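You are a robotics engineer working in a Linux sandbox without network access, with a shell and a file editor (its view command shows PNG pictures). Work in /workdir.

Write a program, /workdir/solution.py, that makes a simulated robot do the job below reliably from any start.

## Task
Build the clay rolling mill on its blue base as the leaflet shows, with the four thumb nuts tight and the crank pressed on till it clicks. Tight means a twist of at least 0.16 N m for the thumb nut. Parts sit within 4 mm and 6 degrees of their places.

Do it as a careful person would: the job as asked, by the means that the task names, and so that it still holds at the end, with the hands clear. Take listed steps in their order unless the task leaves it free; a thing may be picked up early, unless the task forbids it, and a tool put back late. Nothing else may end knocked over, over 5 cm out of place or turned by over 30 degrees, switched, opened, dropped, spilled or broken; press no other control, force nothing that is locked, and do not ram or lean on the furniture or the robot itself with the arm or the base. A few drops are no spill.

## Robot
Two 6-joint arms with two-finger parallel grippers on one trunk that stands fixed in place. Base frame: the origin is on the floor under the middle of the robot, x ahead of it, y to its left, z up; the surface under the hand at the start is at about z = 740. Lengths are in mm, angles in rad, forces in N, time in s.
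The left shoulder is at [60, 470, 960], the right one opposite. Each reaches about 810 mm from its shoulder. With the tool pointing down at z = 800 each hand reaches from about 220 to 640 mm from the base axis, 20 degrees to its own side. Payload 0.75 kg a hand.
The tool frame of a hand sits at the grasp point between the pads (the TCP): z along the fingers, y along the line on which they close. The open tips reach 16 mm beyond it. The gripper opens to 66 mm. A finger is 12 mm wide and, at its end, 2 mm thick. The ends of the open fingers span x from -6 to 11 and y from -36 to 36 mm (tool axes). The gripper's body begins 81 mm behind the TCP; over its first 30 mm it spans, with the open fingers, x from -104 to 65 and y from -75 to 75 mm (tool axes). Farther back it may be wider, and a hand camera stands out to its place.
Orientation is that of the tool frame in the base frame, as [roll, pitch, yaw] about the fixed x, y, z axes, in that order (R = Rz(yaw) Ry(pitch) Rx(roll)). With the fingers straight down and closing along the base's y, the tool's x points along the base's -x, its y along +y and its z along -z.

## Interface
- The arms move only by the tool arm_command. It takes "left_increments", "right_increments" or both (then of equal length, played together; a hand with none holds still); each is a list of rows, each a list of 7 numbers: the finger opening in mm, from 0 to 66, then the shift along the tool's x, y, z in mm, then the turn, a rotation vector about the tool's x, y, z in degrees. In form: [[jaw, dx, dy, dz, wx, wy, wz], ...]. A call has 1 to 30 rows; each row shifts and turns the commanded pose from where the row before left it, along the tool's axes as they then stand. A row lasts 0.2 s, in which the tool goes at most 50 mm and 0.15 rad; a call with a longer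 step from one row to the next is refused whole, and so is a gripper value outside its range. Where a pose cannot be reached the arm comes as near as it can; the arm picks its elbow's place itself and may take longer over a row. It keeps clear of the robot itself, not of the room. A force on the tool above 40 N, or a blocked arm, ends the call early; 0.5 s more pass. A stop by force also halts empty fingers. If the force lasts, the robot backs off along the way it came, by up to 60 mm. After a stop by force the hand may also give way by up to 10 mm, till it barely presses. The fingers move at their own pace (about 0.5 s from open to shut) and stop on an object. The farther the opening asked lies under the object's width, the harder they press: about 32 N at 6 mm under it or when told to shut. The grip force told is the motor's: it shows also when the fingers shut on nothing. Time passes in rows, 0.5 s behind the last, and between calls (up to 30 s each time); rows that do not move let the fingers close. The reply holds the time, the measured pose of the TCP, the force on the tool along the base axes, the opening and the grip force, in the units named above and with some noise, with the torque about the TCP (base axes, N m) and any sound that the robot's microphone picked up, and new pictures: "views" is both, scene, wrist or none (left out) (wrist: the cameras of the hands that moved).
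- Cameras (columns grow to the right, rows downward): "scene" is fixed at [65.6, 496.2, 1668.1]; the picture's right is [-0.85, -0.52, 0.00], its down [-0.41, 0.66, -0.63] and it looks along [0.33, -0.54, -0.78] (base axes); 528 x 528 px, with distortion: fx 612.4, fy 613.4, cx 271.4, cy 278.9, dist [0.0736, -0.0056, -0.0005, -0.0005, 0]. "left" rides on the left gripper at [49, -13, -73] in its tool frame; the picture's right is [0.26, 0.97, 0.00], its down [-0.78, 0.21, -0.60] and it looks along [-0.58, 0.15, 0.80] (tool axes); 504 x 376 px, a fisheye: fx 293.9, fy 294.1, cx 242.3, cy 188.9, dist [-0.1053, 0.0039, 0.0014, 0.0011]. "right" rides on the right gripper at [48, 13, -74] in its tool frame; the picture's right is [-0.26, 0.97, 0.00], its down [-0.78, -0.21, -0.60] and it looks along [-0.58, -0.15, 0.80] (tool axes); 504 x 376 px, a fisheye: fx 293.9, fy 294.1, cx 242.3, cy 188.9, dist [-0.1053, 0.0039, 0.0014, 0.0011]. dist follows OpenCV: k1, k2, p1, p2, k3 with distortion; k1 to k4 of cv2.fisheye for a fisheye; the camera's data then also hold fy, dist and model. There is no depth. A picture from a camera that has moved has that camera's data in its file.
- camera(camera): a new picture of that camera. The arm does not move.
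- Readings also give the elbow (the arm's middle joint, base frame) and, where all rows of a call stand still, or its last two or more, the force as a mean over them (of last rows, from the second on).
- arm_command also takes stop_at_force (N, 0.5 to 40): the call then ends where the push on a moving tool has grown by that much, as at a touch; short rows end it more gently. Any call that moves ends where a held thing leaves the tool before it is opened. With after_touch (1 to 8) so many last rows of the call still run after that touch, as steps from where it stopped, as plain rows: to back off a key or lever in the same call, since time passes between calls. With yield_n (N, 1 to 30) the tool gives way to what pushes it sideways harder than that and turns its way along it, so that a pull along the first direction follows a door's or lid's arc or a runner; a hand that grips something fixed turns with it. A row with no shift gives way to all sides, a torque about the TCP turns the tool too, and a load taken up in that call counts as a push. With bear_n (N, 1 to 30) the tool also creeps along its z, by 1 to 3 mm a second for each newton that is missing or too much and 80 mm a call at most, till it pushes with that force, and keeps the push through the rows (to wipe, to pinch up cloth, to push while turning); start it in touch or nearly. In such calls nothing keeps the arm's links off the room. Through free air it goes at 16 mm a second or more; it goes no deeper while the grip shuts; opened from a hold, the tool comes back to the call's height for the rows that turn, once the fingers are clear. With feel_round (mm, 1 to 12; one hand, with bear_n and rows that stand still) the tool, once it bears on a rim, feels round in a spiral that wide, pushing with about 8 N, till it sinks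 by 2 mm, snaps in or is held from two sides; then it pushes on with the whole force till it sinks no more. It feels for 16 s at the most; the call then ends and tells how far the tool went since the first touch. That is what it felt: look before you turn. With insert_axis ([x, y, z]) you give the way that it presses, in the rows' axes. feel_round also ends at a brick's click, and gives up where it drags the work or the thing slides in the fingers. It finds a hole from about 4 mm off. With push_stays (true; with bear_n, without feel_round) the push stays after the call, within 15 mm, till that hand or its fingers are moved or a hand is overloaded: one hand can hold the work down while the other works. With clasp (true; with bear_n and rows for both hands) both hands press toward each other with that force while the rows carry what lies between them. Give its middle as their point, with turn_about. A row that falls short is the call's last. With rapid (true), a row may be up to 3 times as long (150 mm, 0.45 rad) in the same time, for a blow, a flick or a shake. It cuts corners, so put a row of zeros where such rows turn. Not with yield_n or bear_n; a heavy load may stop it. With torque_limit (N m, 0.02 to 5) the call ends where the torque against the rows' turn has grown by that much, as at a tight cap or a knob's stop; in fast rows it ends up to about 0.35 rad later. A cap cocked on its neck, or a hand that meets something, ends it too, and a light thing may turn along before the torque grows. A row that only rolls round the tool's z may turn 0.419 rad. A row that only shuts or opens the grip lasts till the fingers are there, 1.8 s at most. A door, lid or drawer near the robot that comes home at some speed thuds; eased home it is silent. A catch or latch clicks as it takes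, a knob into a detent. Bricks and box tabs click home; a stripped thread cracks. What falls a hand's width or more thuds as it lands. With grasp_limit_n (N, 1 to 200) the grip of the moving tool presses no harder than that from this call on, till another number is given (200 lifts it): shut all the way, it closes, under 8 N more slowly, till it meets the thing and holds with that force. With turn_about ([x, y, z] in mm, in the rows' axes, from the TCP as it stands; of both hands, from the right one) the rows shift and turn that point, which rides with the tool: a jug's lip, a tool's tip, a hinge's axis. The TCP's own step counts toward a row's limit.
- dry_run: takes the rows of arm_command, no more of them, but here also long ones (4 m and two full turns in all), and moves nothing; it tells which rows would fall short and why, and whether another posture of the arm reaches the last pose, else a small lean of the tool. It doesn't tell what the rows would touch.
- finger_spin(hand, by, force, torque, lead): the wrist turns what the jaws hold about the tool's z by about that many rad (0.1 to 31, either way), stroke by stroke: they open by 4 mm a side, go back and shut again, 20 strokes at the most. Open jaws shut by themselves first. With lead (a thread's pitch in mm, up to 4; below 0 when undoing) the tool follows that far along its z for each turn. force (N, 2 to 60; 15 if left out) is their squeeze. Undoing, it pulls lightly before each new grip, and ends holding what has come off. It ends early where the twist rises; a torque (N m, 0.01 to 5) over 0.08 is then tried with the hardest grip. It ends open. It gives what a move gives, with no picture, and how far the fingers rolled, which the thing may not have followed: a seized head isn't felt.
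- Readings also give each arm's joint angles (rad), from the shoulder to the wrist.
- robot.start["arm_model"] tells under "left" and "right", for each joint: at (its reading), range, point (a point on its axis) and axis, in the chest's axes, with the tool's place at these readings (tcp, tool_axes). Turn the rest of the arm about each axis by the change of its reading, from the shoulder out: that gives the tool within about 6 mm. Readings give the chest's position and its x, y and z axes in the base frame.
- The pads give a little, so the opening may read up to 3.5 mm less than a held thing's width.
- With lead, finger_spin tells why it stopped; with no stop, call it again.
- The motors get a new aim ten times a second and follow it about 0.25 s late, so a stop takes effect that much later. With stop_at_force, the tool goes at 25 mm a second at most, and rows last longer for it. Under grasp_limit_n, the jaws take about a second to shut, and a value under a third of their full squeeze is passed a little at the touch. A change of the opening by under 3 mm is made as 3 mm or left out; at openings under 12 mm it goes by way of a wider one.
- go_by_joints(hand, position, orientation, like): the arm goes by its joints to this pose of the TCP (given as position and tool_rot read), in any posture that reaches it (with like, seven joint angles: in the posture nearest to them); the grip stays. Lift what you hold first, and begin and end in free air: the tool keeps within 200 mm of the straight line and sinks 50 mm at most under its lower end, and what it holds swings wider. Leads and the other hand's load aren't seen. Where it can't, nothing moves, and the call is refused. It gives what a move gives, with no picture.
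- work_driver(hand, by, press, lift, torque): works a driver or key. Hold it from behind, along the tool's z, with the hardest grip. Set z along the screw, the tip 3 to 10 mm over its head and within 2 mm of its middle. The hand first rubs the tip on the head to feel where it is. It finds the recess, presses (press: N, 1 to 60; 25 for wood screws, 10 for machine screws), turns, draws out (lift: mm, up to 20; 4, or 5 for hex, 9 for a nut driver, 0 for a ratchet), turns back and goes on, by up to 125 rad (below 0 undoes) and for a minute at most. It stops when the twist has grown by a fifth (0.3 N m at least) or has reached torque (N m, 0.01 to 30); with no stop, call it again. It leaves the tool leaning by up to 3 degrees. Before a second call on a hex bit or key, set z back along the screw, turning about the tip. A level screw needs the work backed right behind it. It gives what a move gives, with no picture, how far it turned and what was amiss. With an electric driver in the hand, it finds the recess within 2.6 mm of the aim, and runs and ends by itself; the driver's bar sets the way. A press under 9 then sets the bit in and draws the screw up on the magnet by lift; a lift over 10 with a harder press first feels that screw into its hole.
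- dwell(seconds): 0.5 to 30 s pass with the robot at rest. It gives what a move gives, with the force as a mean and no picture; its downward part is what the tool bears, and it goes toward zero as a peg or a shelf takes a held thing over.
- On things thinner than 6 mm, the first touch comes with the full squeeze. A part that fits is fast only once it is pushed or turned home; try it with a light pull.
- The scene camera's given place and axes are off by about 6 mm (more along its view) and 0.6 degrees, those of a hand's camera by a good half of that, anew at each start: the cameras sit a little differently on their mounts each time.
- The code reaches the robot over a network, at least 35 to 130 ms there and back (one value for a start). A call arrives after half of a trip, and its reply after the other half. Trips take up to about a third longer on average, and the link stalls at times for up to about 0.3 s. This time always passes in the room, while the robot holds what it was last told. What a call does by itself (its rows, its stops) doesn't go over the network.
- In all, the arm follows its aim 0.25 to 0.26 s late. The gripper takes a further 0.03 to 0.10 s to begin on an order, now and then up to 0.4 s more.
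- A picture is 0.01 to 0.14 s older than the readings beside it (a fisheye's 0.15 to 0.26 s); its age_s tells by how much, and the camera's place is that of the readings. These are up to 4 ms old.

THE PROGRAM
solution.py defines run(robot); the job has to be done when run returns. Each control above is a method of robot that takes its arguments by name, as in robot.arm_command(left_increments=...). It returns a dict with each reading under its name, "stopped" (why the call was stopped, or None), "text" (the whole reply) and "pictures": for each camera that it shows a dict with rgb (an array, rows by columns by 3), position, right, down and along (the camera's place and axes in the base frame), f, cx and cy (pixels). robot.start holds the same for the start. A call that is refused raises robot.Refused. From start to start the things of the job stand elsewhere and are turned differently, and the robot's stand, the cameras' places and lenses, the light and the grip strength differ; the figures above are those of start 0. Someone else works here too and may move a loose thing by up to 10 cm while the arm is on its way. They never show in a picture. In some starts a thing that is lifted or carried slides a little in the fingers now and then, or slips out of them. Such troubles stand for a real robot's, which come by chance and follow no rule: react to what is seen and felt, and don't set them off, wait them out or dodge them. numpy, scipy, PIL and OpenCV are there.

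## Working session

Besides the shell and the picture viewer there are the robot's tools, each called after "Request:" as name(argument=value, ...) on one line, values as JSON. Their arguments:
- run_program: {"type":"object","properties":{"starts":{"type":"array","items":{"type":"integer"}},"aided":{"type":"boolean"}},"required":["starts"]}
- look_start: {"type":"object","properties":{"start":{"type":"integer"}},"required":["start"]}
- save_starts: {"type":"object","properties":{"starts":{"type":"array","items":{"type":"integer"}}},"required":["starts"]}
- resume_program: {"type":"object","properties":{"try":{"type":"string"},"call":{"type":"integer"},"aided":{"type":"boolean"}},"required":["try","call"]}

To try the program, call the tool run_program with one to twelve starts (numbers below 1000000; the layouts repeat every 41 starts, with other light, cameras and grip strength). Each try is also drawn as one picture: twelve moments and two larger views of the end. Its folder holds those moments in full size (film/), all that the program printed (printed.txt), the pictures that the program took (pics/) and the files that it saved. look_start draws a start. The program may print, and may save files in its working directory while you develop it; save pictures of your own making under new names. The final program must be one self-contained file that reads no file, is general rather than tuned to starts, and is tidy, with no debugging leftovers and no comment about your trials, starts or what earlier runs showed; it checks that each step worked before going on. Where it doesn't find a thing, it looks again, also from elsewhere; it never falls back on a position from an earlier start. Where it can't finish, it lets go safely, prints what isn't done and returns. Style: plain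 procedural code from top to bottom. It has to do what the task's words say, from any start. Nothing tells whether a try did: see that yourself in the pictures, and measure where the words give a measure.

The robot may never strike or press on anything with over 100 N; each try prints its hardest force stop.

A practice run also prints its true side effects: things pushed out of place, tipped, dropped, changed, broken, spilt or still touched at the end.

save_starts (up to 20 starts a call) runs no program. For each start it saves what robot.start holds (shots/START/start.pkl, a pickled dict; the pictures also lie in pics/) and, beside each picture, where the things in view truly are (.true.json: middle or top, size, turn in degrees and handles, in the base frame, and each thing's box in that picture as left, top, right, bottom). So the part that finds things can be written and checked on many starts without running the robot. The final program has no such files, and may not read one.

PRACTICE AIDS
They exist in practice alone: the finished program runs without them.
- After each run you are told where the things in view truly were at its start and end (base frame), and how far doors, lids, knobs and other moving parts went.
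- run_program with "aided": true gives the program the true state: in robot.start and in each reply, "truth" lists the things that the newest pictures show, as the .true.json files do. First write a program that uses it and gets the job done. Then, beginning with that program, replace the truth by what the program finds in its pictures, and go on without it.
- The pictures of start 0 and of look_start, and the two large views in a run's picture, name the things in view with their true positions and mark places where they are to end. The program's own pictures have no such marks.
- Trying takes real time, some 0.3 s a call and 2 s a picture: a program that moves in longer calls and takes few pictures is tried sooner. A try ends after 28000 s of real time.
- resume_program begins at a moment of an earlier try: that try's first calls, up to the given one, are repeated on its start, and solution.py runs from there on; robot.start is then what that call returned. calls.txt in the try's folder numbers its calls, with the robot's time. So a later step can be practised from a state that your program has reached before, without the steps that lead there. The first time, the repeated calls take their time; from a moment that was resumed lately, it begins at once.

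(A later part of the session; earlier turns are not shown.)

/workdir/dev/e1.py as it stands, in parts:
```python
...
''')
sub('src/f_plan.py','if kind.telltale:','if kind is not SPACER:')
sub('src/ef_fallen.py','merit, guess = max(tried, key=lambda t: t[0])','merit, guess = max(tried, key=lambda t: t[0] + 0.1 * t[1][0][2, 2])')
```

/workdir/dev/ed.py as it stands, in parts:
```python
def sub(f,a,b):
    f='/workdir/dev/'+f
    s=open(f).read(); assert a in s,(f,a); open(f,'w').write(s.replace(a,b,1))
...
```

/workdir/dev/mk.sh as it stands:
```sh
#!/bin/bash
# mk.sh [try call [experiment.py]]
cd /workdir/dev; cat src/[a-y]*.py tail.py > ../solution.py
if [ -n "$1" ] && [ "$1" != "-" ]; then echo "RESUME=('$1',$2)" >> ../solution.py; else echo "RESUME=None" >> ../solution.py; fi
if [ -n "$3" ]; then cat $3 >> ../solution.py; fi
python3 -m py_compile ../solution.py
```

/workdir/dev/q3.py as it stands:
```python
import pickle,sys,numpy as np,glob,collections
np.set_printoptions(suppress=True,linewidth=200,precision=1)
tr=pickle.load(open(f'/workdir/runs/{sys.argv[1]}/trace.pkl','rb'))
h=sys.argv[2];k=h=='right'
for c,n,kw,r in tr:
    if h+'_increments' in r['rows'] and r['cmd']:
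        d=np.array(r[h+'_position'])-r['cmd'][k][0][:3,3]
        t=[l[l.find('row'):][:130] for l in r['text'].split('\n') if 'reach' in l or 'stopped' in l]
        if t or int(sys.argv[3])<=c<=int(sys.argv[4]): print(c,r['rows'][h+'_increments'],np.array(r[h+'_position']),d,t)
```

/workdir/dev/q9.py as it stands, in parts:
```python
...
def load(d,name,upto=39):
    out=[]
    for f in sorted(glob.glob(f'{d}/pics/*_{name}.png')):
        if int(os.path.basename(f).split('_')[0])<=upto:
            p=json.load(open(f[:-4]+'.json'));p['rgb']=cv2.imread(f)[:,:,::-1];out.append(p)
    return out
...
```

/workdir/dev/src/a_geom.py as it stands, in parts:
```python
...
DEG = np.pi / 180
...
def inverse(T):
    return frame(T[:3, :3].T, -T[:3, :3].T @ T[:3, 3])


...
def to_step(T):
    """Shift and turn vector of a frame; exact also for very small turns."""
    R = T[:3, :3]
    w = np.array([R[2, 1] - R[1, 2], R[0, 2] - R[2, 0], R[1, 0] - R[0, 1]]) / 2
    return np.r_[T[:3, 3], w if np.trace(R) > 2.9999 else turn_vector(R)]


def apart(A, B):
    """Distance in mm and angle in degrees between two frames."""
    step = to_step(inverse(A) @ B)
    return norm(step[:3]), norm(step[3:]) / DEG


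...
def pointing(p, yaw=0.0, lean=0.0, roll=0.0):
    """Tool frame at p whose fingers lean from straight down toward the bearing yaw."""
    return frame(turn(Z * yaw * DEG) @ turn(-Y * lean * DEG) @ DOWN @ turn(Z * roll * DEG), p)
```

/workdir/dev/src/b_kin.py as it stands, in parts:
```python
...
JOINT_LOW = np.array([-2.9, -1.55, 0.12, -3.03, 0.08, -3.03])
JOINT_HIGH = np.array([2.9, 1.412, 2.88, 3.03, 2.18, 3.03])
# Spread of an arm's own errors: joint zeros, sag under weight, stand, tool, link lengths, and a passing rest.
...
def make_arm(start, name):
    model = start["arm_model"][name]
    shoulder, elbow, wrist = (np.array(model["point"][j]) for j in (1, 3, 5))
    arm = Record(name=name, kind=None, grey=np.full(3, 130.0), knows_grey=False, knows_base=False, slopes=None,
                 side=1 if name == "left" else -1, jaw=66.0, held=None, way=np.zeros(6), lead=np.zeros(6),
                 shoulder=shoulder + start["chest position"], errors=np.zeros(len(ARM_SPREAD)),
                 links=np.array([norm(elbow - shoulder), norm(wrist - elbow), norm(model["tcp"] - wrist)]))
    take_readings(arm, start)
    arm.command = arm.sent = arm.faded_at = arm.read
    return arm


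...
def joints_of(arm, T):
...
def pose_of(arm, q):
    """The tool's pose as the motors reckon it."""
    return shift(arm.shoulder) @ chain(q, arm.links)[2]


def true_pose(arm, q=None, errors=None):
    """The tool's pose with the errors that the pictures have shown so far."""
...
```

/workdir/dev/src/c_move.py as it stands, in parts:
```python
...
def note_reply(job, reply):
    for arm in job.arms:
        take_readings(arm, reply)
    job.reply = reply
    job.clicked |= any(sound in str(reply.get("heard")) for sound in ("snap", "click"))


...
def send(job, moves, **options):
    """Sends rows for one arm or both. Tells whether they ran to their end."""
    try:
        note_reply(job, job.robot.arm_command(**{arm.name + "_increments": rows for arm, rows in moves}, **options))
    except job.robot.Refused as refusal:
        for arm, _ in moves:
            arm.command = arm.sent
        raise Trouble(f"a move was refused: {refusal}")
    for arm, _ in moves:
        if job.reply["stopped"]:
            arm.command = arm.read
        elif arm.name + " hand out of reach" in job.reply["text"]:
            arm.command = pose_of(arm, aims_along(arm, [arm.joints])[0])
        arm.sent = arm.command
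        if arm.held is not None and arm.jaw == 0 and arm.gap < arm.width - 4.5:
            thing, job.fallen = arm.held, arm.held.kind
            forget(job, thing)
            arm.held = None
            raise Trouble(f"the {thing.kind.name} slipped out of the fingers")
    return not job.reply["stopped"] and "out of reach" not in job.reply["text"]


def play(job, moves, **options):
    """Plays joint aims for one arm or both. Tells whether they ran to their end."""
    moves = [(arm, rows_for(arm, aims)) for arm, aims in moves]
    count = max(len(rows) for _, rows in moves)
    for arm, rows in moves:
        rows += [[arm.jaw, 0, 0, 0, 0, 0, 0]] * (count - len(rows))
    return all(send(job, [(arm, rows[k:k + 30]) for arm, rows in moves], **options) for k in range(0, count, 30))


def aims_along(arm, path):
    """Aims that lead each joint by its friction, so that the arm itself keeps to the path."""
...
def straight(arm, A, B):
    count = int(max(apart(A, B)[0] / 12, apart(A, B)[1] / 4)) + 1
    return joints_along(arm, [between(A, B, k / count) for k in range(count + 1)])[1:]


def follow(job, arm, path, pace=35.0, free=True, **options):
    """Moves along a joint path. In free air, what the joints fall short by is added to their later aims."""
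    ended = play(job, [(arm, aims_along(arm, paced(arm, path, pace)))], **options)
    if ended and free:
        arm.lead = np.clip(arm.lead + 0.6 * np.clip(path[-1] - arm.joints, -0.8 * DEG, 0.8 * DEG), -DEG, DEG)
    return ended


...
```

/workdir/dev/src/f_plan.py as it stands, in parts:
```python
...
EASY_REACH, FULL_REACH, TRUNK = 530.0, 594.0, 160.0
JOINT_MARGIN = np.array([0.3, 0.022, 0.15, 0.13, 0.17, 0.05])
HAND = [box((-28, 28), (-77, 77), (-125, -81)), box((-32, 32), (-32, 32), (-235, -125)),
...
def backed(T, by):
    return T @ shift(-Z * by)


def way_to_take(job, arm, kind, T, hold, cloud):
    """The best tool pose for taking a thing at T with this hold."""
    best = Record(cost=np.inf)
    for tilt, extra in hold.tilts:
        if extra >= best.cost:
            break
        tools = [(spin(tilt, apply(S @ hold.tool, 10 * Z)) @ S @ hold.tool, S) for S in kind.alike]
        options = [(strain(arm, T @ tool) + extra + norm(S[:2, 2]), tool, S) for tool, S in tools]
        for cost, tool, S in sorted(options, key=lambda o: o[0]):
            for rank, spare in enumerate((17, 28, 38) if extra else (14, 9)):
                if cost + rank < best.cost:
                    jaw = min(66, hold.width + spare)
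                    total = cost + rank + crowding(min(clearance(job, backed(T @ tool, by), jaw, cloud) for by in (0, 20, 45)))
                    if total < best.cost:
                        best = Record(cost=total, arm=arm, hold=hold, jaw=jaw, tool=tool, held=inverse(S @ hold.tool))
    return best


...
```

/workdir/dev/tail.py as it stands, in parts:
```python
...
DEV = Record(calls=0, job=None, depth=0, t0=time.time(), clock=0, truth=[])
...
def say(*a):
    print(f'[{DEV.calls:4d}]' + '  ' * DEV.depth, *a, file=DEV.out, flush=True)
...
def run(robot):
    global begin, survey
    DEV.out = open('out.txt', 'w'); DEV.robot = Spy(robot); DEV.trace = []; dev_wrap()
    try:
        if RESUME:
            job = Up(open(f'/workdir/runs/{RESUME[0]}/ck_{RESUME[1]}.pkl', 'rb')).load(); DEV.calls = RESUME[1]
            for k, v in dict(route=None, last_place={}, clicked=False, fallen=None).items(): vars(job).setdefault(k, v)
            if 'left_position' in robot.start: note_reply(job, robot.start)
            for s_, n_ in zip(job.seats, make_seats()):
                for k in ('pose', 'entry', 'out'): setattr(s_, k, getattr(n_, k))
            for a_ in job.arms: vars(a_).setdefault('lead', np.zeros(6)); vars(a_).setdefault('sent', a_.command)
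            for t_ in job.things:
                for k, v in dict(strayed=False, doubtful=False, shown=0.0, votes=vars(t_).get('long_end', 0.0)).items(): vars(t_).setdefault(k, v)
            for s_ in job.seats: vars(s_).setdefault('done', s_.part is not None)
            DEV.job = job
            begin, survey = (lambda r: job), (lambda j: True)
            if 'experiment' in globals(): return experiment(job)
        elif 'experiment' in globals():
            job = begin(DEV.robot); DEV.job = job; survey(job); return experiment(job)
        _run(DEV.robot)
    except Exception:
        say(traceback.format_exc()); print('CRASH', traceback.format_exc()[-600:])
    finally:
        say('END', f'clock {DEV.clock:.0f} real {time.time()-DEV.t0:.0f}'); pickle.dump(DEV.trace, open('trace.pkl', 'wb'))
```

```bash
cd /workdir; export OMP_NUM_THREADS=1; python3 - <<'E'
import pickle,glob,numpy as np
np.set_printoptions(suppress=True,linewidth=200,precision=1)
tr=pickle.load(open('runs/039_start6/trace.pkl','rb'))
for c,n,kw,r in tr:
    if c in(190,678): print([l for l in r['text'].split('\n') if 'reach' in l or 'stopped' in l])
    if c in (164,165,166,171,172,175,176,181,182,185,186,191,192,195,196): print(c,r['rows'],np.array(r['left_position']),np.array(r['left_position'])-r['cmd'][0][0][:3,3])
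E
python3 dev/q3.py 036_start10 right 0 0 | cut -c1-170;python3 dev/q3.py 036_start10 left 0 0 | cut -c1-170
```

```text
164 {'left_increments': 1} [297.3 261.8 759.4] [ 1.  -0.3  6.4]
165 {'left_increments': 7} [296.  262.4 808.1] [-2.   2.7 -6.3]
166 {'left_increments': 1} [296.2 262.2 808.3] [-1.8  2.5 -6.1]
171 {'left_increments': 26} [278.9 268.9 798.3] [11.1 -1.3  8.4]
172 {'left_increments': 1} [278.3 269.4 797.4] [10.5 -0.8  7.5]
175 {'left_increments': 11} [312.3 285.7 798.1] [8.2 0.9 7.3]
176 {'left_increments': 1} [312.4 285.6 798.1] [8.3 0.8 7.3]
181 {'left_increments': 27} [271.6 262.6 794.5] [11.  -3.7  5.6]
182 {'left_increments': 1} [271.2 263.1 793.2] [10.6 -3.2  4.3]
185 {'left_increments': 11} [307.7 286.4 792.4] [ 7.8 -4.6  4.4]
186 {'left_increments': 1} [307.6 286.6 792.1] [ 7.7 -4.4  4.1]
["left hand out of reach, approached as far as the arm can: row 1 (row 1: the arm would meet the robot's body; short by 16.0 mm and 0.017 rad)"]
191 {'left_increments': 27} [272.3 271.5 796.5] [10.1  3.1  5.8]
192 {'left_increments': 1} [272.  271.7 796. ] [9.8 3.3 5.3]
195 {'left_increments': 11} [312.5 286.4 795.9] [6.7 4.6 1.6]
196 {'left_increments': 1} [312.9 286.2 796. ] [7.1 4.4 1.7]
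['stopped in row 5 (left hand): the force on the tool passed its limit at 40 N (the readings are from after the stop); the commanded pose is now the measured one']
551 17 [ 268.7 -120.8  830.1] [ 3.1 -2.7 30.5] ["row 16 (row 16: the arm would meet the robot's body; short by 14.0 mm and 0.0 rad)"]
567 24 [271.  163.5 823.7] [ 3.7 -2.8 56.2] ["row 22 (row 22: the arm would meet the robot's body; short by 4.0 mm and 0.0 rad)"]
569 1 [271.  163.4 822.8] [ 2.3  4.4 90.1] ["row 1 (row 1: the arm would meet the robot's body; short by 36.0 mm and 0.035 rad)"]
570 1 [270.9 163.3 822.5] [  3.   14.1 126.9] ["row 1 (row 1: the arm would meet the robot's body; short by 38.0 mm and 0.035 rad)"]
571 1 [270.7 163.5 822.4] [  4.   25.9 163.4] ["row 1 (row 1: the arm would meet the robot's body; short by 38.0 mm and 0.035 rad)"]
578 27 [ 223.1  152.4 1142.2] [-13.8 554.7 151.1] ['row 2 (row 2: the arm is stretched; short by 30.0 mm and 0.017 rad)']
592 30 [ 213.9  146.9 1183.2] [-19.1 550.7 193.1] ['row 1 (row 1: the arm is stretched; short by 45.0 mm and 0.087 rad)']
593 7 [ 288.8  180.6 1091.1] [ 55.8 584.4 101. ] ['row 5 (row 5: the arm would meet the other arm; short by 19.0 mm and 0.0 rad)']
605 30 [ 286.5  183.2 1100. ] [ 57.7 587.5 110.8] ['row 1 (row 1: the arm would meet the other arm; short by 37.0 mm and 0.07 rad)']
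606 6 [ 286.4  184.4 1091.5] [ 57.6 588.7 102.3] ['row 1 (row 1: the arm would meet the other arm; short by 32.0 mm and 0.07 rad)']
619 30 [ 276.8  188.6 1098. ] [ 51.6 592.7 108.8] ['row 1 (row 1: the arm is stretched; short by 34.0 mm and 0.07 rad)']
620 7 [ 281.1  165.  1054.3] [ 55.9 569.1  65.1] ['row 2 (row 2: the arm would meet the other arm; short by 25.0 mm and 0.052 rad)']
786 30 [ 284.8  194.5 1073. ] [ 62.  597.8  83. ] ['row 2 (row 2: the arm is stretched; short by 26.0 mm and 0.052 rad)']
787 3 [ 298.   200.  1044.6] [ 75.2 603.3  54.6] ['row 2 (row 2: the arm is stretched; short by 22.0 mm and 0.035 rad)']
812 30 [ 299.1  200.9 1043.6] [ 76.6 604.   53.6] ['row 1 (row 1: the arm is stretched; short by 43.0 mm and 0.087 rad)']
817 30 [288.6 230.9 930.5] [ 69.1 635.3 -67.4] ['row 2 (row 2: joint 2 at its end (1 is at the shoulder); short by 5.0 mm and 0.0 rad)']
822 30 [265.  239.  845.7] [  45.5  643.4 -152.2] ['row 2 (row 2: joint 2 at its end (1 is at the shoulder); short by 22.0 mm and 0.035 rad)']
823 9 [258.9 136.  780.5] [  39.4  540.4 -217.4] ["row 6 (row 6: the arm would meet the robot's body; short by 8.0 mm and 0.017 rad)", "row 7 (right hand): the force on t
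534 28 [366.8  86.1 870.9] [-0.8  0.5  0.6] ['row 11 (left hand): the torque grew by the amount asked; the commanded pose is now the measured one']
549 6 [586.8 153.3 789.7] [ -6.    0.9 -24.5] ['row 6 (left hand): the held thing left the tool; the commanded pose is now the measured one']
579 15 [284.5 159.1 985.4] [  5.1  -2.1 169.9] ['row 10 (row 10: the arm would meet the other arm; short by 25.0 mm and 0.0 rad)']
581 19 [288.  162.9 963.9] [  6.4  -3.9 193.4] ['row 17 (row 17: the arm would meet the other arm; short by 9.0 mm and 0.0 rad)']
583 3 [288.2 163.1 962.7] [ 50.3 -61.7 280.5] ['row 1 (row 1: the arm would meet the other arm; short by 37.0 mm and 0.07 rad)']
584 3 [288.2 163.2 962.5] [ 104.8 -137.6  344.6] ['row 1 (row 1: the arm would meet the other arm; short by 39.0 mm and 0.07 rad)']
585 3 [288.2 163.2 962.5] [ 165.5 -223.6  379.1] ['row 1 (row 1: the arm would meet the other arm; short by 36.0 mm and 0.07 rad)']
586 3 [288.2 163.3 962.3] [ 227.2 -312.3  382.2] ['row 1 (row 1: the arm would meet the other arm; short by 37.0 mm and 0.07 rad)']
587 30 [ 281.1  166.  1059.9] [  3.7  -2.2 315.8] ['row 6 (left hand): the force on the tool passed its limit at 40 N (the readings are from after the stop) (hand on the 
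590 1 [281.3 172.3 786.6] [-6.3  6.4 14.5] ['row 1 (left hand): the force on the tool passed its limit at 40 N (the readings are from after the stop); the commanded pose 
594 15 [283.9 164.2 816.7] [0.4 1.9 4. ] ['row 1 (row 1: the arm would meet the other arm; short by 6.0 mm and 0.035 rad)']
599 3 [291.7 146.5 789.8] [ 25.4 -14.9   8.9] ['row 3 (row 3: the arm would meet the other arm; short by 5.0 mm and 0.122 rad)']
603 6 [302.5 148.7 765.1] [ 47.5 -26.8  27.5] ['row 5 (left hand): the force on the tool passed its limit at 40 N (the readings are from after the stop); the commanded po
607 1 [277.7 163.2 818.5] [ -9.1   8.4 -14.1] ['row 1 (row 1: the arm would meet the other arm; short by 11.0 mm and 0.052 rad)']
621 13 [279.7 161.7 790.3] [ -37.    79.8 -114. ] ['row 1 (row 1: the arm would meet the other arm; short by 9.0 mm and 0.0 rad)']
623 25 [302.5 186.2 756. ] [  -9.   104.4 -126.5] ['row 6 (left hand): the force on the tool passed its limit at 48 N (the readings are from after the stop); the commande
624 5 [296.9 147.6 797.1] [ -1.7  45.7 -58.3] ['row 3 (row 3: the arm would meet the other arm; short by 6.0 mm and 0.035 rad)']
625 4 [297.1 147.1 797.6] [   1.8   86.  -123. ] ['row 1 (row 1: the arm would meet the other arm; short by 21.0 mm and 0.122 rad)']
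626 4 [297.3 146.8 798. ] [  13.8  117.3 -195.9] ['row 1 (row 1: the arm would meet the other arm; short by 20.0 mm and 0.122 rad)']
627 4 [297.3 146.5 798.4] [  33.3  137.6 -273.1] ['row 1 (row 1: the arm would meet the other arm; short by 21.0 mm and 0.122 rad)']
628 4 [297.4 146.3 798.7] [  59.5  145.3 -352.6] ['row 1 (row 1: the arm would meet the other arm; short by 21.0 mm and 0.122 rad)']
630 4 [297.8 145.8 799.4] [  89.3  142.3 -427.4] ['row 1 (row 1: the arm would meet the other arm; short by 20.0 mm and 0.122 rad)']
634 14 [ 199.1  525.6 1133.2] [ 387.2  106.7 -577.9] ['row 7 (row 7: joint 5 at its end (1 is at the shoulder); short by 31.0 mm and 0.122 rad)']
635 20 [ 199.7  526.1 1135.2] [-173.9 -251.9 -458.3] ['row 1 (row 1: joint 5 at its end (1 is at the shoulder); short by 34.0 mm and 0.14 rad)']
636 21 [ 201.7  526.1 1137.9] [ 263.8  602.9 -311.7] ['row 1 (row 1: joint 5 at its end (1 is at the shoulder); short by 40.0 mm and 0.122 rad)']
637 24 [ 203.9  522.4 1136.7] [ 383.6 -527.3 -165.9] ['row 1 (row 1: joint 5 at its end (1 is at the shoulder); short by 42.0 mm and 0.105 rad)']
638 30 [ 203.9  522.3 1136.8] [-107.9  441.   267.1] ['row 1 (row 1: joint 5 at its end (1 is at the shoulder); short by 32.0 mm and 0.14 rad)']
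641 30 [259.  311.6 985.6] [-52.8 230.3 115.9] ['row 29 (row 29: the arm would meet the other arm; short by 3.0 mm and 0.0 rad)']
642 30 [259.1 311.4 985.7] [-52.7 230.1 116. ] ['row 1 (row 1: the arm would meet the other arm; short by 3.0 mm and 0.0 rad)']
643 30 [259.3 311.1 985.7] [-52.5 229.8 116. ] ['row 5 (row 5: the arm would meet the other arm; short by 4.0 mm and 0.0 rad)']
644 16 [259.7 311.  986. ] [-52.1 229.7 116.3] ['row 1 (row 1: the arm would meet the other arm; short by 3.0 mm and 0.0 rad)']
645 5 [259.7 310.8 986. ] [ 59.  426.7  92.9] ['row 1 (row 1: the arm would meet the other arm; short by 46.0 mm and 0.087 rad)']
646 6 [259.8 310.7 986. ] [268.6 543.7  50.5] ['row 1 (row 1: the arm would meet the other arm; short by 41.0 mm and 0.07 rad)']
647 30 [ 260.9  343.1 1095. ] [-51.1 261.9 216.3] ['row 3 (row 3: joint 5 at its end (1 is at the shoulder); short by 15.0 mm and 0.035 rad)']
649 5 [293.9 279.2 999.1] [129.7 360.1 172. ] ['row 1 (row 1: the arm would meet the other arm; short by 10.0 mm and 0.017 rad)']
650 5 [293.6 279.1 997.8] [331.4 448.1 207.8] ['row 1 (row 1: the arm would meet the other arm; short by 45.0 mm and 0.07 rad)']
651 5 [293.5 279.1 997.4] [564.3 435.6 242.4] ['row 1 (row 1: the arm would meet the other arm; short by 45.0 mm and 0.07 rad)']
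652 6 [293.1 279.3 997.2] [775.2 318.6 269.2] ['row 1 (row 1: the arm would meet the other arm; short by 40.0 mm and 0.052 rad)']
653 6 [293.  279.3 997. ] [917.8 120.3 285.5] ['row 1 (row 1: the arm would meet the other arm; short by 42.0 mm and 0.052 rad)']
655 5 [292.6 279.3 996.5] [989.7 -98.9 295.2] ['row 1 (row 1: the arm would meet the other arm; short by 45.0 mm and 0.052 rad)']
656 6 [292.5 279.3 996.4] [ 947.3 -351.2  351.6] ['row 1 (row 1: the arm would meet the other arm; short by 43.0 mm and 0.07 rad)']
657 5 [292.4 279.3 996.2] [ 843.3 -555.2  413.1] ['row 1 (row 1: the arm would meet the other arm; short by 50.0 mm and 0.052 rad)']
658 5 [292.3 279.3 996. ] [ 671.6 -699.6  464.8] ['row 1 (row 1: the arm would meet the other arm; short by 47.0 mm and 0.052 rad)']
659 5 [292.3 279.2 995.9] [ 473.9 -784.9  522. ] ['row 1 (row 1: the arm would meet the other arm; short by 45.0 mm and 0.052 rad)']
660 5 [292.2 279.2 995.8] [ 266.4 -784.5  566.4] ['row 1 (row 1: the arm would meet the other arm; short by 40.0 mm and 0.052 rad)']
661 5 [292.1 279.2 995.6] [  86.5 -726.9  617.2] ['row 1 (row 1: the arm would meet the other arm; short by 39.0 mm and 0.052 rad)']
662 4 [ 200.3  363.3 1092.7] [-140.  -524.5  750.1] ['row 4 (row 4: joint 5 at its end (1 is at the shoulder); short by 13.0 mm and 0.017 rad)']
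663 30 [ 199.8  364.1 1092.9] [-108.9  284.9  224.2] ['row 1 (row 1: joint 5 at its end (1 is at the shoulder); short by 45.0 mm and 0.14 rad)']
665 30 [ 235.8  281.1 1018.9] [-72.9 201.9 150.2] ['row 14 (row 14: the arm would meet the other arm; short by 3.0 mm and 0.0 rad)']
666 30 [ 236.   280.9 1018.9] [-72.7 201.7 150.2] ['row 3 (row 3: the arm would meet the other arm; short by 3.0 mm and 0.0 rad)']
667 24 [ 236.1  280.8 1018.9] [-72.6 201.6 150.2] ['row 1 (row 1: the arm would meet the other arm; short by 3.0 mm and 0.0 rad)']
668 4 [ 236.2  280.7 1019. ] [-62.7 372.2 135.3] ['row 1 (row 1: the arm would meet the other arm; short by 42.0 mm and 0.105 rad)']
669 4 [ 236.3  280.6 1019. ] [  5.  507.9 103.9] ['row 1 (row 1: the arm would meet the other arm; short by 39.0 mm and 0.105 rad)']
670 30 [ 236.3  280.4 1019.5] [-72.6 201.4 141.8] ['row 1 (row 1: the arm would meet the other arm; short by 43.0 mm and 0.105 rad)']
671 13 [ 237.4  279.5 1018.6] [-71.5 200.5 140.9] ['row 1 (row 1: the arm would meet the other arm; short by 4.0 mm and 0.0 rad)']
672 4 [ 237.5  279.3 1018.6] [-51.2 368.3 178. ] ['row 1 (row 1: the arm would meet the other arm; short by 43.0 mm and 0.087 rad)']
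673 4 [ 237.6  279.3 1018.6] [ 27.3 499.5 216.2] ['row 1 (row 1: the arm would meet the other arm; short by 38.0 mm and 0.087 rad)']
674 3 [ 237.7  279.2 1018.6] [145.6 569.9 245.8] ['row 1 (row 1: the arm would meet the other arm; short by 48.0 mm and 0.105 rad)']
675 3 [ 237.7  279.1 1018.6] [275.3 567.1 260.4] ['row 1 (row 1: the arm would meet the other arm; short by 43.0 mm and 0.122 rad)']
676 4 [ 237.8  279.1 1018.6] [392.6 526.3 354. ] ['row 1 (row 1: the arm would meet the other arm; short by 38.0 mm and 0.035 rad)']
678 3 [ 237.8  278.9 1018.6] [500.  459.5 352.3] ['row 1 (row 1: the arm would meet the other arm; short by 43.0 mm and 0.122 rad)']
679 4 [ 237.9  278.9 1018.6] [582.6 377.  443.7] ['row 1 (row 1: the arm would meet the other arm; short by 35.0 mm and 0.052 rad)']
680 3 [ 154.4  314.5 1093.2] [541.8 296.6 588.9] ['row 3 (row 3: joint 5 at its end (1 is at the shoulder); short by 19.0 mm and 0.017 rad)']
681 5 [ 153.6  315.2 1094. ] [389.1 255.7 751.4] ['row 1 (row 1: joint 5 at its end (1 is at the shoulder); short by 44.0 mm and 0.07 rad)']
682 5 [ 153.8  315.5 1094.3] [237.6 134.3 853.8] ['row 1 (row 1: joint 5 at its end (1 is at the shoulder); short by 44.0 mm and 0.07 rad)']
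683 5 [ 154.2  315.6 1094.5] [131.2 -36.9 927.7] ['row 1 (row 1: joint 5 at its end (1 is at the shoulder); short by 41.0 mm and 0.07 rad)']
684 5 [ 154.6  316.2 1095.4] [  80.2 -242.3  921.8] ['row 1 (row 1: joint 5 at its end (1 is at the shoulder); short by 42.0 mm and 0.07 rad)']
685 5 [ 173.3  279.4 1071.7] [115.4 -62.8 904.2] ['row 2 (row 2: the arm would meet the other arm; short by 10.0 mm and 0.017 rad)', 'row 3 (left hand): the force on the 
686 30 [ 190.2  264.7 1059.5] [-119.1  185.8  190.9] ['row 14 (row 14: the arm would meet the other arm; short by 3.0 mm and 0.0 rad)', 'row 14 (left hand): the force on 
687 4 [ 230.6  221.8 1065.2] [-64.6  83.4  -4.2] ['row 2 (row 2: the arm would meet the other arm; short by 17.0 mm and 0.035 rad)']
688 3 [ 231.2  221.3 1065.3] [-124.   173.4   -5.4] ['row 1 (row 1: the arm would meet the other arm; short by 36.0 mm and 0.087 rad)']
689 30 [ 149.2  287.1 1103.7] [-160.2  209.8  226.1] ['row 4 (row 4: joint 5 at its end (1 is at the shoulder); short by 42.0 mm and 0.105 rad)']
692 9 [199.9 227.5 902.3] [ 78.9 438.2 133.3] ['row 4 (row 4: the arm would meet the other arm; short by 16.0 mm and 0.017 rad)']
693 4 [199.8 226.6 902.4] [-35.5 492.1  64.2] ['row 1 (row 1: the arm would meet the other arm; short by 37.0 mm and 0.087 rad)']
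695 5 [271.2 189.9 918.8] [110.1 513.2   3. ] ['row 3 (row 3: the arm would meet the other arm; short by 30.0 mm and 0.052 rad)']
705 30 [ 212.   498.1 1268.6] [-99.8 419.4 399.6] ['row 7 (row 7: joint 5 at its end (1 is at the shoulder); short by 24.0 mm and 0.035 rad)']
709 30 [ 292.4  270.  1055.6] [-19.4 191.3 186.6] ['row 20 (row 20: the arm would meet the other arm; short by 3.0 mm and 0.0 rad)']
710 11 [ 293.1  269.8 1054.9] [-18.7 191.1 185.9] ['row 4 (row 4: the arm would meet the other arm; short by 3.0 mm and 0.0 rad)']
711 4 [ 293.2  269.6 1054.7] [ 77.6 353.7 182.4] ['row 1 (row 1: the arm would meet the other arm; short by 47.0 mm and 0.087 rad)']
712 5 [ 293.4  269.5 1054.5] [246.3 465.8 172.3] ['row 1 (row 1: the arm would meet the other arm; short by 39.0 mm and 0.07 rad)']
713 30 [ 291.2  286.  1121.7] [-21.7 207.4 243.6] ['row 2 (row 2: joint 5 at its end (1 is at the shoulder); short by 10.0 mm and 0.017 rad)']
715 4 [ 313.3  251.7 1032.5] [112.9 287.1 241.8] ['row 1 (row 1: the arm would meet the other arm; short by 42.0 mm and 0.052 rad)']
716 5 [ 313.4  251.8 1031.6] [268.8 342.6 341.6] ['row 1 (row 1: the arm would meet the other arm; short by 37.0 mm and 0.035 rad)']
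717 5 [ 313.3  251.9 1031.2] [435.  324.3 447.1] ['row 1 (row 1: the arm would meet the other arm; short by 40.0 mm and 0.035 rad)']
718 5 [ 313.1  252.  1030.8] [575.3 236.1 550.9] ['row 1 (row 1: the arm would meet the other arm; short by 39.0 mm and 0.035 rad)']
719 4 [ 313.1  252.1 1030.6] [659.9  99.4 646.2] ['row 1 (row 1: the arm would meet the other arm; short by 47.0 mm and 0.052 rad)']
725 13 [  76.5  797.1 1312.5] [-371.4  101.5  685. ] ['row 2 (row 2: joint 6 at its end (1 is at the shoulder); short by 36.0 mm and 0.052 rad)']
726 11 [ 199.3  508.7 1550.6] [ 57.5  59.6 602.2] ['row 9 (row 9: joint 6 at its end (1 is at the shoulder); short by 25.0 mm and 0.052 rad)']
728 14 [ 115.5  410.9 1671.9] [140.7 -30.  429.8] ['row 4 (row 4: joint 4 at its end (1 is at the shoulder); short by 13.0 mm and 0.105 rad)']
729 30 [ 203.6  518.3 1668.8] [-100.3  440.3  794.7] ['row 4 (row 4: joint 4 at its end (1 is at the shoulder); short by 22.0 mm and 0.07 rad)']
733 30 [  85.6  617.4 1628.9] [-218.3  539.4  754.8] ['row 7 (row 7: the arm is stretched; short by 4.0 mm and 0.017 rad)']
734 30 [  81.6  621.8 1626.9] [-222.3  543.8  752.8] ['row 3 (row 3: the arm is stretched; short by 4.0 mm and 0.017 rad)']
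735 30 [  79.6  627.  1625.6] [-224.3  549.   751.5] ['row 3 (row 3: the arm is stretched; short by 4.0 mm and 0.017 rad)']
736 30 [  79.4  636.7 1623.6] [-224.5  558.7  749.5] ['row 4 (row 4: the arm is stretched; short by 4.0 mm and 0.017 rad)']
737 30 [  72.6  644.5 1622. ] [-231.3  566.5  747.9] ['row 3 (row 3: the arm is stretched; short by 4.0 mm and 0.017 rad)']
738 30 [  71.5  648.9 1620.9] [-232.4  570.9  746.8] ['row 2 (row 2: joint 3 at its end (1 is at the shoulder); short by 5.0 mm and 0.017 rad)']
739 30 [  83.6  647.3 1621.7] [-220.3  569.3  747.6] ['row 2 (row 2: the arm is stretched; short by 3.0 mm and 0.0 rad)']
740 10 [  84.3  649.3 1622. ] [-219.6  571.3  747.9] ['row 2 (row 2: the arm is stretched; short by 4.0 mm and 0.017 rad)']
741 21 [-131.1  625.4 1403.8] [-381.5 -171.2 -168.2] ['row 7 (row 7: joint 1 at its end (1 is at the shoulder); short by 25.0 mm and 0.07 rad)']
742 10 [-133.5  625.1 1399.6] [-345.4   54.7  -10.3] ['row 1 (row 1: joint 1 at its end (1 is at the shoulder); short by 27.0 mm and 0.122 rad)']
743 30 [-273.1  774.1 1491.6] [-579.6  695.7  608.5] ['row 5 (row 5: the arm is stretched; short by 5.0 mm and 0.017 rad)']
744 30 [-273.   774.5 1493.1] [-579.5  696.1  610. ] ['row 1 (row 1: the arm is stretched; short by 23.0 mm and 0.122 rad)']
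745 30 [-244.5  732.  1431.2] [-551.   653.6  548.1] ['row 11 (row 11: joint 5 at its end (1 is at the shoulder); short by 6.0 mm and 0.017 rad)']
746 30 [-246.2  735.9 1432.8] [-552.7  657.5  549.7] ['row 9 (row 9: joint 5, 6 at its end (1 is at the shoulder); short by 2.0 mm and 0.14 rad)']
747 30 [-242.8  713.  1445.5] [-549.3  634.6  562.4] ['row 5 (row 5: joint 5, 6 at its end (1 is at the shoulder); short by 9.0 mm and 0.035 rad)']
748 28 [-218.9  686.4 1492.4] [-525.4  608.   609.3] ['row 5 (row 5: joint 6 at its end (1 is at the shoulder); short by 4.0 mm and 0.017 rad)']
749 10 [-278.   781.2 1411.4] [-769.3  617.1  113.6] ['row 4 (row 4: joint 6 at its end (1 is at the shoulder); short by 49.0 mm and 0.07 rad)']
750 7 [-288.8  787.4 1361.9] [-555.3  392.1   35.2] ['row 1 (row 1: joint 5 at its end (1 is at the shoulder); short by 13.0 mm and 0.035 rad)']
751 8 [-286.6  783.4 1366.4] [-180.2  346.3   62.3] ['row 1 (row 1: joint 5 at its end (1 is at the shoulder); short by 41.0 mm and 0.087 rad)']
752 19 [-269.1  796.2 1363.7] [-184.3  207.5 -166.1] ['row 2 (row 2: the arm is stretched; short by 5.0 mm and 0.052 rad)']
753 17 [-266.5  796.6 1365.4] [-344.8  260.8  194. ] ['row 1 (row 1: the arm is stretched; short by 22.0 mm and 0.122 rad)']
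755 10 [-247.5  848.  1381.7] [-459.4  393.3  -36.6] ['row 3 (row 3: the arm is stretched; short by 30.0 mm and 0.14 rad)']
756 12 [-243.8  795.8 1364.9] [-326.4  230.4  210.9] ['row 3 (row 3: the arm is stretched; short by 15.0 mm and 0.105 rad)']
757 11 [-244.7  797.7 1363.5] [-490.3  246.   -34.2] ['row 1 (row 1: joint 3 at its end (1 is at the shoulder); short by 25.0 mm and 0.122 rad)']
758 13 [-245.5  798.1 1360.9] [-292.6  235.   203.5] ['row 1 (row 1: joint 5 at its end (1 is at the shoulder); short by 22.0 mm and 0.122 rad)']
759 11 [-234.8  787.5 1375.8] [-438.6  180.8  -20.5] ['row 1 (row 1: joint 3 at its end (1 is at the shoulder); short by 24.0 mm and 0.122 rad)']
760 12 [-246.5  796.3 1360.8] [-260.4  265.8  187.1] ['row 1 (row 1: the arm is stretched; short by 23.0 mm and 0.14 rad)']
761 11 [-233.7  783.8 1379.4] [-381.7  169.5  -13. ] ['row 1 (row 1: joint 5 at its end (1 is at the shoulder); short by 24.0 mm and 0.122 rad)']
762 12 [-246.4  795.9 1362.1] [-249.   330.9  168.1] ['row 1 (row 1: the arm is stretched; short by 23.0 mm and 0.122 rad)']
763 30 [-246.5  793.9 1362.8] [-551.6  713.1  487.8] ['row 1 (row 1: the arm is stretched; short by 25.0 mm and 0.122 rad)']
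764 30 [-234.1  780.9 1372.6] [-539.2  700.1  497.6] ['row 4 (row 4: joint 3 at its end (1 is at the shoulder); short by 6.0 mm and 0.0 rad)']
765 30 [-234.7  781.7 1368.7] [-539.8  700.9  493.7] ['row 2 (row 2: joint 3 at its end (1 is at the shoulder); short by 4.0 mm and 0.0 rad)']
766 30 [-224.2  790.6 1364.9] [-529.3  709.8  489.9] ['row 4 (row 4: joint 3, 6 at its end (1 is at the shoulder); short by 4.0 mm and 0.052 rad)']
767 30 [-215.5  785.  1374.7] [-520.6  704.2  499.7] ['row 1 (row 1: joint 3, 6 at its end (1 is at the shoulder); short by 4.0 mm and 0.122 rad)']
768 30 [-215.1  782.7 1373.3] [-520.2  701.9  498.3] ['row 3 (row 3: joint 3, 6 at its end (1 is at the shoulder); short by 5.0 mm and 0.0 rad)']
769 30 [-214.7  780.3 1372.3] [-519.8  699.5  497.3] ['row 5 (row 5: joint 3, 6 at its end (1 is at the shoulder); short by 5.0 mm and 0.0 rad)']
770 30 [-204.   769.  1380.4] [-509.1  688.2  505.4] ['row 10 (row 10: joint 3, 6 at its end (1 is at the shoulder); short by 5.0 mm and 0.0 rad)']
771 30 [-191.4  756.3 1395.3] [-496.5  675.5  520.3] ['row 9 (row 9: joint 5, 6 at its end (1 is at the shoulder); short by 3.0 mm and 0.0 rad)']
772 30 [-199.   736.6 1398.8] [-504.1  655.8  523.8] ['row 2 (row 2: joint 3, 5 at its end (1 is at the shoulder); short by 6.0 mm and 0.052 rad)']
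773 30 [-260.   707.7 1371.1] [-565.1  626.9  496.1] ['row 5 (row 5: joint 3, 5 at its end (1 is at the shoulder); short by 16.0 mm and 0.122 rad)']
774 30 [-262.   704.7 1371.5] [-567.1  623.9  496.5] ['row 4 (row 4: joint 3, 5 at its end (1 is at the shoulder); short by 3.0 mm and 0.017 rad)']
775 30 [-260.   695.9 1378.1] [-565.1  615.1  503.1] ['row 3 (row 3: joint 3, 5 at its end (1 is at the shoulder); short by 3.0 mm and 0.017 rad)']
776 30 [-263.7  696.6 1376.5] [-568.8  615.8  501.5] ['row 2 (row 2: joint 3, 5 at its end (1 is at the shoulder); short by 3.0 mm and 0.017 rad)']
777 18 [-259.6  689.9 1383.3] [-564.7  609.1  508.3] ['row 2 (row 2: joint 3, 5 at its end (1 is at the shoulder); short by 4.0 mm and 0.017 rad)']
778 12 [-258.4  730.7 1364.2] [-543.2  570.4  -75.6] ['row 2 (row 2: joint 5 at its end (1 is at the shoulder); short by 38.0 mm and 0.07 rad)']
779 10 [-258.7  735.3 1360.1] [-289.4  205.3  -48.6] ['row 1 (row 1: joint 3, 5 at its end (1 is at the shoulder); short by 39.0 mm and 0.105 rad)']
780 30 [-259.4  740.1 1358. ] [-563.6  659.6  457. ] ['row 1 (row 1: joint 5 at its end (1 is at the shoulder); short by 39.0 mm and 0.087 rad)']
781 30 [-256.8  737.2 1357.7] [-561.   656.7  456.7] ['row 2 (row 2: joint 3, 5 at its end (1 is at the shoulder); short by 11.0 mm and 0.017 rad)']
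782 30 [-253.1  731.  1361.8] [-557.3  650.5  460.8] ['row 2 (row 2: joint 3, 5 at its end (1 is at the shoulder); short by 9.0 mm and 0.017 rad)']
783 30 [-206.4  771.3 1376. ] [-510.6  690.8  475. ] ['row 5 (row 5: joint 5 at its end (1 is at the shoulder); short by 18.0 mm and 0.14 rad)']
784 30 [-200.8  765.3 1380.5] [-505.   684.8  479.5] ['row 1 (row 1: joint 5 at its end (1 is at the shoulder); short by 5.0 mm and 0.017 rad)']
785 10 [-200.1  764.2 1382.5] [-504.3  683.7  481.5] ['row 1 (row 1: joint 5 at its end (1 is at the shoulder); short by 6.0 mm and 0.017 rad)']
788 30 [-192.8  755.3 1391.3] [-461.7  599.9  617.1] ['row 1 (row 1: joint 3, 5 at its end (1 is at the shoulder); short by 44.0 mm and 0.105 rad)']
789 30 [-186.7  770.2 1378. ] [-455.6  614.8  603.8] ['row 2 (row 2: joint 3, 5 at its end (1 is at the shoulder); short by 18.0 mm and 0.122 rad)']
790 30 [-188.5  772.4 1376. ] [-457.4  617.   601.8] ['row 1 (row 1: joint 3, 5 at its end (1 is at the shoulder); short by 25.0 mm and 0.087 rad)']
791 3 [-186.9  770.3 1378.1] [-455.8  614.9  603.9] ['row 1 (row 1: joint 3, 5 at its end (1 is at the shoulder); short by 22.0 mm and 0.0 rad)']
793 13 [-191.4  775.  1373.4] [-576.3  747.3   43.4] ['row 1 (row 1: joint 3, 5 at its end (1 is at the shoulder); short by 42.0 mm and 0.07 rad)']
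794 9 [-178.3  817.8 1344.8] [-357.9  427.4  -15.2] ['row 2 (row 2: joint 3, 5 at its end (1 is at the shoulder); short by 36.0 mm and 0.07 rad)']
795 22 [-178.1  817.4 1344.8] [-291.5  550.1   15.9] ['row 1 (row 1: joint 3, 5 at its end (1 is at the shoulder); short by 7.0 mm and 0.14 rad)']
796 30 [-178.1  817.4 1344.8] [-448.6  661.6  589.4] ['row 1 (row 1: joint 3, 5 at its end (1 is at the shoulder); short by 34.0 mm and 0.14 rad)']
797 30 [-178.   817.4 1344.8] [-448.5  661.6  589.4] ['row 1 (row 1: joint 3, 5 at its end (1 is at the shoulder); short by 6.0 mm and 0.017 rad)']
798 30 [-177.4  817.6 1345.4] [-447.9  661.8  590. ] ['row 1 (row 1: joint 3, 5 at its end (1 is at the shoulder); short by 8.0 mm and 0.035 rad)']
799 30 [-176.2  818.8 1344.7] [-446.7  663.   589.3] ['row 2 (row 2: joint 3, 5, 6 at its end (1 is at the shoulder); short by 2.0 mm and 0.157 rad)']
800 30 [-178.9  823.9 1340.3] [-449.4  668.1  584.9] ['row 1 (row 1: joint 3, 5, 6 at its end (1 is at the shoulder); short by 5.0 mm and 0.017 rad)']
801 30 [-175.5  819.1 1344.8] [-446.   663.3  589.4] ['row 2 (row 2: joint 3, 5, 6 at its end (1 is at the shoulder); short by 7.0 mm and 0.017 rad)']
802 30 [-179.1  825.3 1340.7] [-449.6  669.5  585.3] ['row 16 (row 16: joint 3, 5 at its end (1 is at the shoulder); short by 3.0 mm and 0.087 rad)']
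803 30 [-180.3  827.7 1339.5] [-450.8  671.9  584.1] ['row 1 (row 1: joint 3, 5 at its end (1 is at the shoulder); short by 5.0 mm and 0.017 rad)']
804 30 [-176.3  824.2 1343.2] [-446.8  668.4  587.8] ['row 1 (row 1: joint 3, 5 at its end (1 is at the shoulder); short by 11.0 mm and 0.122 rad)']
805 30 [-177.3  824.4 1342.7] [-447.8  668.6  587.3] ['row 1 (row 1: joint 3, 5 at its end (1 is at the shoulder); short by 5.0 mm and 0.017 rad)']
806 12 [-177.5  825.2 1342.5] [-448.   669.4  587.1] ['row 1 (row 1: joint 3, 5 at its end (1 is at the shoulder); short by 5.0 mm and 0.017 rad)']
807 13 [-177.4  824.5 1342.1] [-401.2  924.2   44.9] ['row 1 (row 1: joint 3, 5 at its end (1 is at the shoulder); short by 41.0 mm and 0.105 rad)']
808 13 [-176.2  825.3 1342. ] [-204.   511.7  -50.9] ['row 1 (row 1: joint 3, 5 at its end (1 is at the shoulder); short by 33.0 mm and 0.122 rad)']
810 18 [-187.   825.7 1335.6] [-16.  -19.4  26.4] ['row 1 (row 1: joint 3, 5 at its end (1 is at the shoulder); short by 23.0 mm and 0.035 rad)']
814 30 [-187.9  822.7 1336.6] [ -2.4   9.8 513.5] ['row 1 (row 1: joint 3, 5 at its end (1 is at the shoulder); short by 17.0 mm and 0.0 rad)']
815 11 [-187.   819.8 1340.3] [ -1.5   6.9 517.2] ['row 1 (row 1: joint 3, 5 at its end (1 is at the shoulder); short by 31.0 mm and 0.0 rad)']
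819 30 [-189.4  821.  1339.5] [ -2.3   9.8 514.9] ['row 1 (row 1: joint 3, 5 at its end (1 is at the shoulder); short by 27.0 mm and 0.122 rad)']
820 26 [-196.7  833.  1326.9] [ -9.6  21.8 502.3] ['row 1 (row 1: joint 3, 5 at its end (1 is at the shoulder); short by 11.0 mm and 0.122 rad)']
824 30 [-196.1  834.6 1329.4] [ -7.4  27.2 503.3] ['row 1 (row 1: joint 3, 5 at its end (1 is at the shoulder); short by 23.0 mm and 0.122 rad)']
825 27 [-197.   835.8 1323.3] [ -8.3  28.4 497.2] ['row 1 (row 1: joint 5 at its end (1 is at the shoulder); short by 7.0 mm and 0.105 rad)']
828 30 [-198.4  842.6 1319.2] [ -7.1  37.5 492.8] ['row 1 (row 1: joint 3, 5 at its end (1 is at the shoulder); short by 19.0 mm and 0.105 rad)']
829 27 [-202.5  849.7 1307. ] [-11.2  44.6 480.6] ['row 1 (row 1: joint 5 at its end (1 is at the shoulder); short by 9.0 mm and 0.122 rad)']
831 30 [-198.1  844.5 1317.5] [ -4.   41.6 491.1] ['row 1 (row 1: joint 3, 5 at its end (1 is at the shoulder); short by 22.0 mm and 0.122 rad)']
832 27 [-198.5  845.3 1311.5] [ -4.4  42.4 485.1] ['row 1 (row 1: joint 5 at its end (1 is at the shoulder); short by 6.0 mm and 0.105 rad)']
834 30 [-198.2  846.7 1311.7] [ -3.6  44.1 485.3] ['row 1 (row 1: joint 3, 5 at its end (1 is at the shoulder); short by 22.0 mm and 0.122 rad)']
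835 27 [-203.2  854.6 1302.7] [ -8.6  52.  476.3] ['row 1 (row 1: joint 3, 5 at its end (1 is at the shoulder); short by 7.0 mm and 0.122 rad)']
837 30 [-197.3  847.6 1311.3] [ -2.7  45.  484.9] ['row 1 (row 1: joint 3, 5 at its end (1 is at the shoulder); short by 22.0 mm and 0.122 rad)']
838 27 [-199.8  851.8 1300.8] [ -5.2  49.2 474.4] ['row 1 (row 1: joint 3, 5 at its end (1 is at the shoulder); short by 7.0 mm and 0.105 rad)']
840 30 [-197.   849.3 1307.4] [-428.1  446.4  317. ] ['row 1 (row 1: joint 3, 5 at its end (1 is at the shoulder); short by 23.0 mm and 0.122 rad)']
841 30 [-203.8  862.5 1291.1] [-434.9  459.6  300.7] ['row 1 (row 1: joint 3, 5 at its end (1 is at the shoulder); short by 14.0 mm and 0.105 rad)']
```

```bash
cd /workdir/dev; cat > e2.py <<'E'
from ed import *
sub('src/b_kin.py','JOINT_HIGH = np.array([2.9, 1.412, 2.88,','JOINT_HIGH = np.array([2.9, 1.412, 2.8,')
sub('src/f_plan.py','JOINT_MARGIN = np.array([0.3, 0.022, 0.15,','JOINT_MARGIN = np.array([0.3, 0.022, 0.07,')
sub('src/b_kin.py','jaw=66.0, held=None,','jaw=66.0, held=None, adrift=False,')
sub('src/c_move.py','''            arm.command = arm.read
        elif arm.name + " hand out of reach" in job.reply["text"]:
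            arm.command = pose_of(arm, aims_along(arm, [arm.joints])[0])
''','''            arm.command, arm.adrift = arm.read, False
        elif arm.name + " hand out of reach" in job.reply["text"]:
            arm.command, arm.adrift = arm.read, True
''')
sub('src/c_move.py','''def play(job''','''def restate_command(job, arm):
    """After rows that fell short the commanded pose is known only roughly. This sets it anew, in free air."""
    try:
        note_reply(job, job.robot.go_by_joints(
            hand=arm.name, position=arm.command[:3, 3].tolist(), like=job.reply[arm.name + "_joint angles"],
            orientation=Rotation.from_matrix(arm.command[:3, :3]).as_euler("xyz").tolist()))
        arm.adrift = False
    except job.robot.Refused:
        pass


def play(job''')
sub('src/f_plan.py','''        for cost, tool, S in sorted(options, key=lambda o: o[0]):
            for rank, spare in enumerate((17, 28, 38) if extra else (14, 9)):
                if cost + rank < best.cost:
''','''        for cost, tool, S in sorted(options, key=lambda o: o[0]):
            for rank, spare in enumerate((17, 28, 38) if extra else (14, 9)):
                if cost + rank < best.cost and joints_of(arm, backed(T @ tool, 65))[2] < JOINT_HIGH[2] - 0.03:
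''')
sub('tail.py',"vars(a_).setdefault('lead', np.zeros(6));","vars(a_).setdefault('lead', np.zeros(6)); vars(a_).setdefault('adrift', False);")
E
python3 e2.py; cat > x10.py <<'E'
def experiment(job):
    arm=job.arms[0]
    def res(tag):
        for p in ((350,250,900),(450,400,880),(330,120,900)):
            arm.lead[:]=0;follow(job,arm,straight(arm,true_pose(arm),pointing(p)),free=False)
            say('RES',tag,(arm.read-arm.command)[:3,3],to_step(inverse(arm.command)@arm.read)[3:]/DEG)
    res('before')
    for k,goal in enumerate(((800,300,900),(120,120,900))):
        for _ in range(1):
            rows=[];st=to_step(inverse(arm.command)@pointing(goal));n=14
            send(job,[(arm,[[66.,*map(float,st[:3]/n),0,0,0]]*n)])
        say('RES adrift',arm.adrift,arm.read[:3,3]);res('adrift')
        a=arm.read;c=DEV.clock;restate_command(job,arm);say('RES moved',apart(a,arm.read),DEV.clock-c,arm.adrift);res('restated')
E
cd ..; dev/mk.sh - 0 x10.py
```

```text
(no output)
```

Request:
run_program(starts=[6])

```text
start 6: the program ran to its end; ended at 136 s after 58 calls; force stops 0; side effects: none; picture: runs/040_start6/film.png
truly, at the start (base frame, mm): bearing block middle [347.0, 190.0, 755.0], turned 60.0 degrees; bearing block middle [372.0, -405.0, 755.0], turned 50.0 degrees; spacer block middle [374.0, 293.0, 758.0], turned -154.0 degrees; spacer block middle [499.0, -184.0, 758.0], turned 98.0 degrees; cap block middle [401.0, 405.0, 755.0], turned 76.0 degrees; cap block middle [352.0, -98.0, 755.0], turned -27.0 degrees; idle roller middle [464.0, 267.0, 762.0], turned -179.0 degrees; drive roller middle [534.0, 257.0, 762.0], turned 180.0 degrees; feed board middle [565.0, -97.0, 775.0], turned 165.0 degrees; feed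 board middle [594.0, -252.0, 775.0], turned -12.0 degrees; thumb nut middle [622.0, 67.0, 749.0], turned -4.0 degrees; thumb nut middle [298.0, 10.0, 749.0], turned -1.0 degrees; thumb nut middle [305.0, -208.0, 749.0], turned -32.0 degrees; thumb nut middle [632.0, 140.0, 749.0], turned -88.0 degrees; hand crank middle [534.0, -344.0, 751.0], turned 21.0 degrees; rolling mill base middle [470.0, 50.0, 803.0], turned -90.0 degrees
truly, at the end (base frame, mm): bearing block middle [347.0, 190.0, 755.0], turned 60.0 degrees; bearing block middle [372.0, -405.0, 755.0], turned 50.0 degrees; spacer block middle [374.0, 293.0, 758.0], turned -154.0 degrees; spacer block middle [499.0, -184.0, 758.0], turned 98.0 degrees; cap block middle [401.0, 405.0, 755.0], turned 76.0 degrees; cap block middle [352.0, -98.0, 755.0], turned -27.0 degrees; idle roller middle [464.0, 267.0, 762.0], turned -179.0 degrees; drive roller middle [534.0, 257.0, 762.0], turned 180.0 degrees; feed board middle [565.0, -97.0, 775.0], turned 165.0 degrees; feed board middle [594.0, -252.0, 775.0], turned -12.0 degrees; thumb nut middle [622.0, 67.0, 749.0], turned -4.0 degrees; thumb nut middle [298.0, 10.0, 749.0], turned -1.0 degrees; thumb nut middle [305.0, -208.0, 749.0], turned -32.0 degrees; thumb nut middle [632.0, 140.0, 749.0], turned -88.0 degrees; hand crank middle [534.0, -344.0, 751.0], turned 21.0 degrees; rolling mill base middle [470.0, 50.0, 803.0], turned -90.0 degrees
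```

```bash
cd /workdir; grep -E "RES|!!|Error" runs/040_start6/out.txt | cut -c1-200 | head -30
```

```text
[  40] RES before [-1.5  1.3  2.4] [ 0.4  0.4 -0.2]
[  41] RES before [-1.2 -3.4  2. ] [ 0.8 -0.2  0.2]
[  42] RES before [1.6 2.7 4.2] [ 0.3 -0.3  0.1]
[  43] RES adrift True [600.6 220.9 901.6]
[  44] RES adrift [-2.8 -0.9 -8.1] [-1.   0.9 -0.1]
[  45] RES adrift [-6.  -3.9  1.2] [ 0.1  0.  -0.2]
[  46] RES adrift [-4.2  1.7  2.1] [-0.3  0.2 -0.3]
[  47] !! go_by_joints stopped: None | 
[  47] RES moved (5.889821729050935, 0.6449884619204019) 0.7999999999999972 False
[  48] RES restated [ -2.6  -0.3 -12.7] [-1.6  1.6  0.2]
[  49] RES restated [-4.6  0.1 -4.5] [-0.2  0.7  0.3]
[  50] RES restated [ 0.3  5.6 -6.3] [-0.7  0.7  0. ]
[  51] RES adrift False [121.9 122.8 890. ]
[  52] RES adrift [-210.3    6.3    6.7] [-1.5  0.4  0.3]
[  53] RES adrift [0. 0. 0.] [0. 0. 0.]
[  54] RES adrift [-2.5  2.6 -1.4] [-0.3  0.2  0.4]
[  55] !! go_by_joints stopped: None | 
[  55] RES moved (2.5495097567964446, 0.34575275404928657) 0.799999999999983 False
[  56] RES restated [ -1.3   1.2 -13.2] [-1.5  1.6 -0.1]
[  57] RES restated [-3.1 -0.2 -5.8] [-0.3  0.5  0. ]
[  58] RES restated [-0.5  3.3 -4.8] [-0.6  0.8  0.2]
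```

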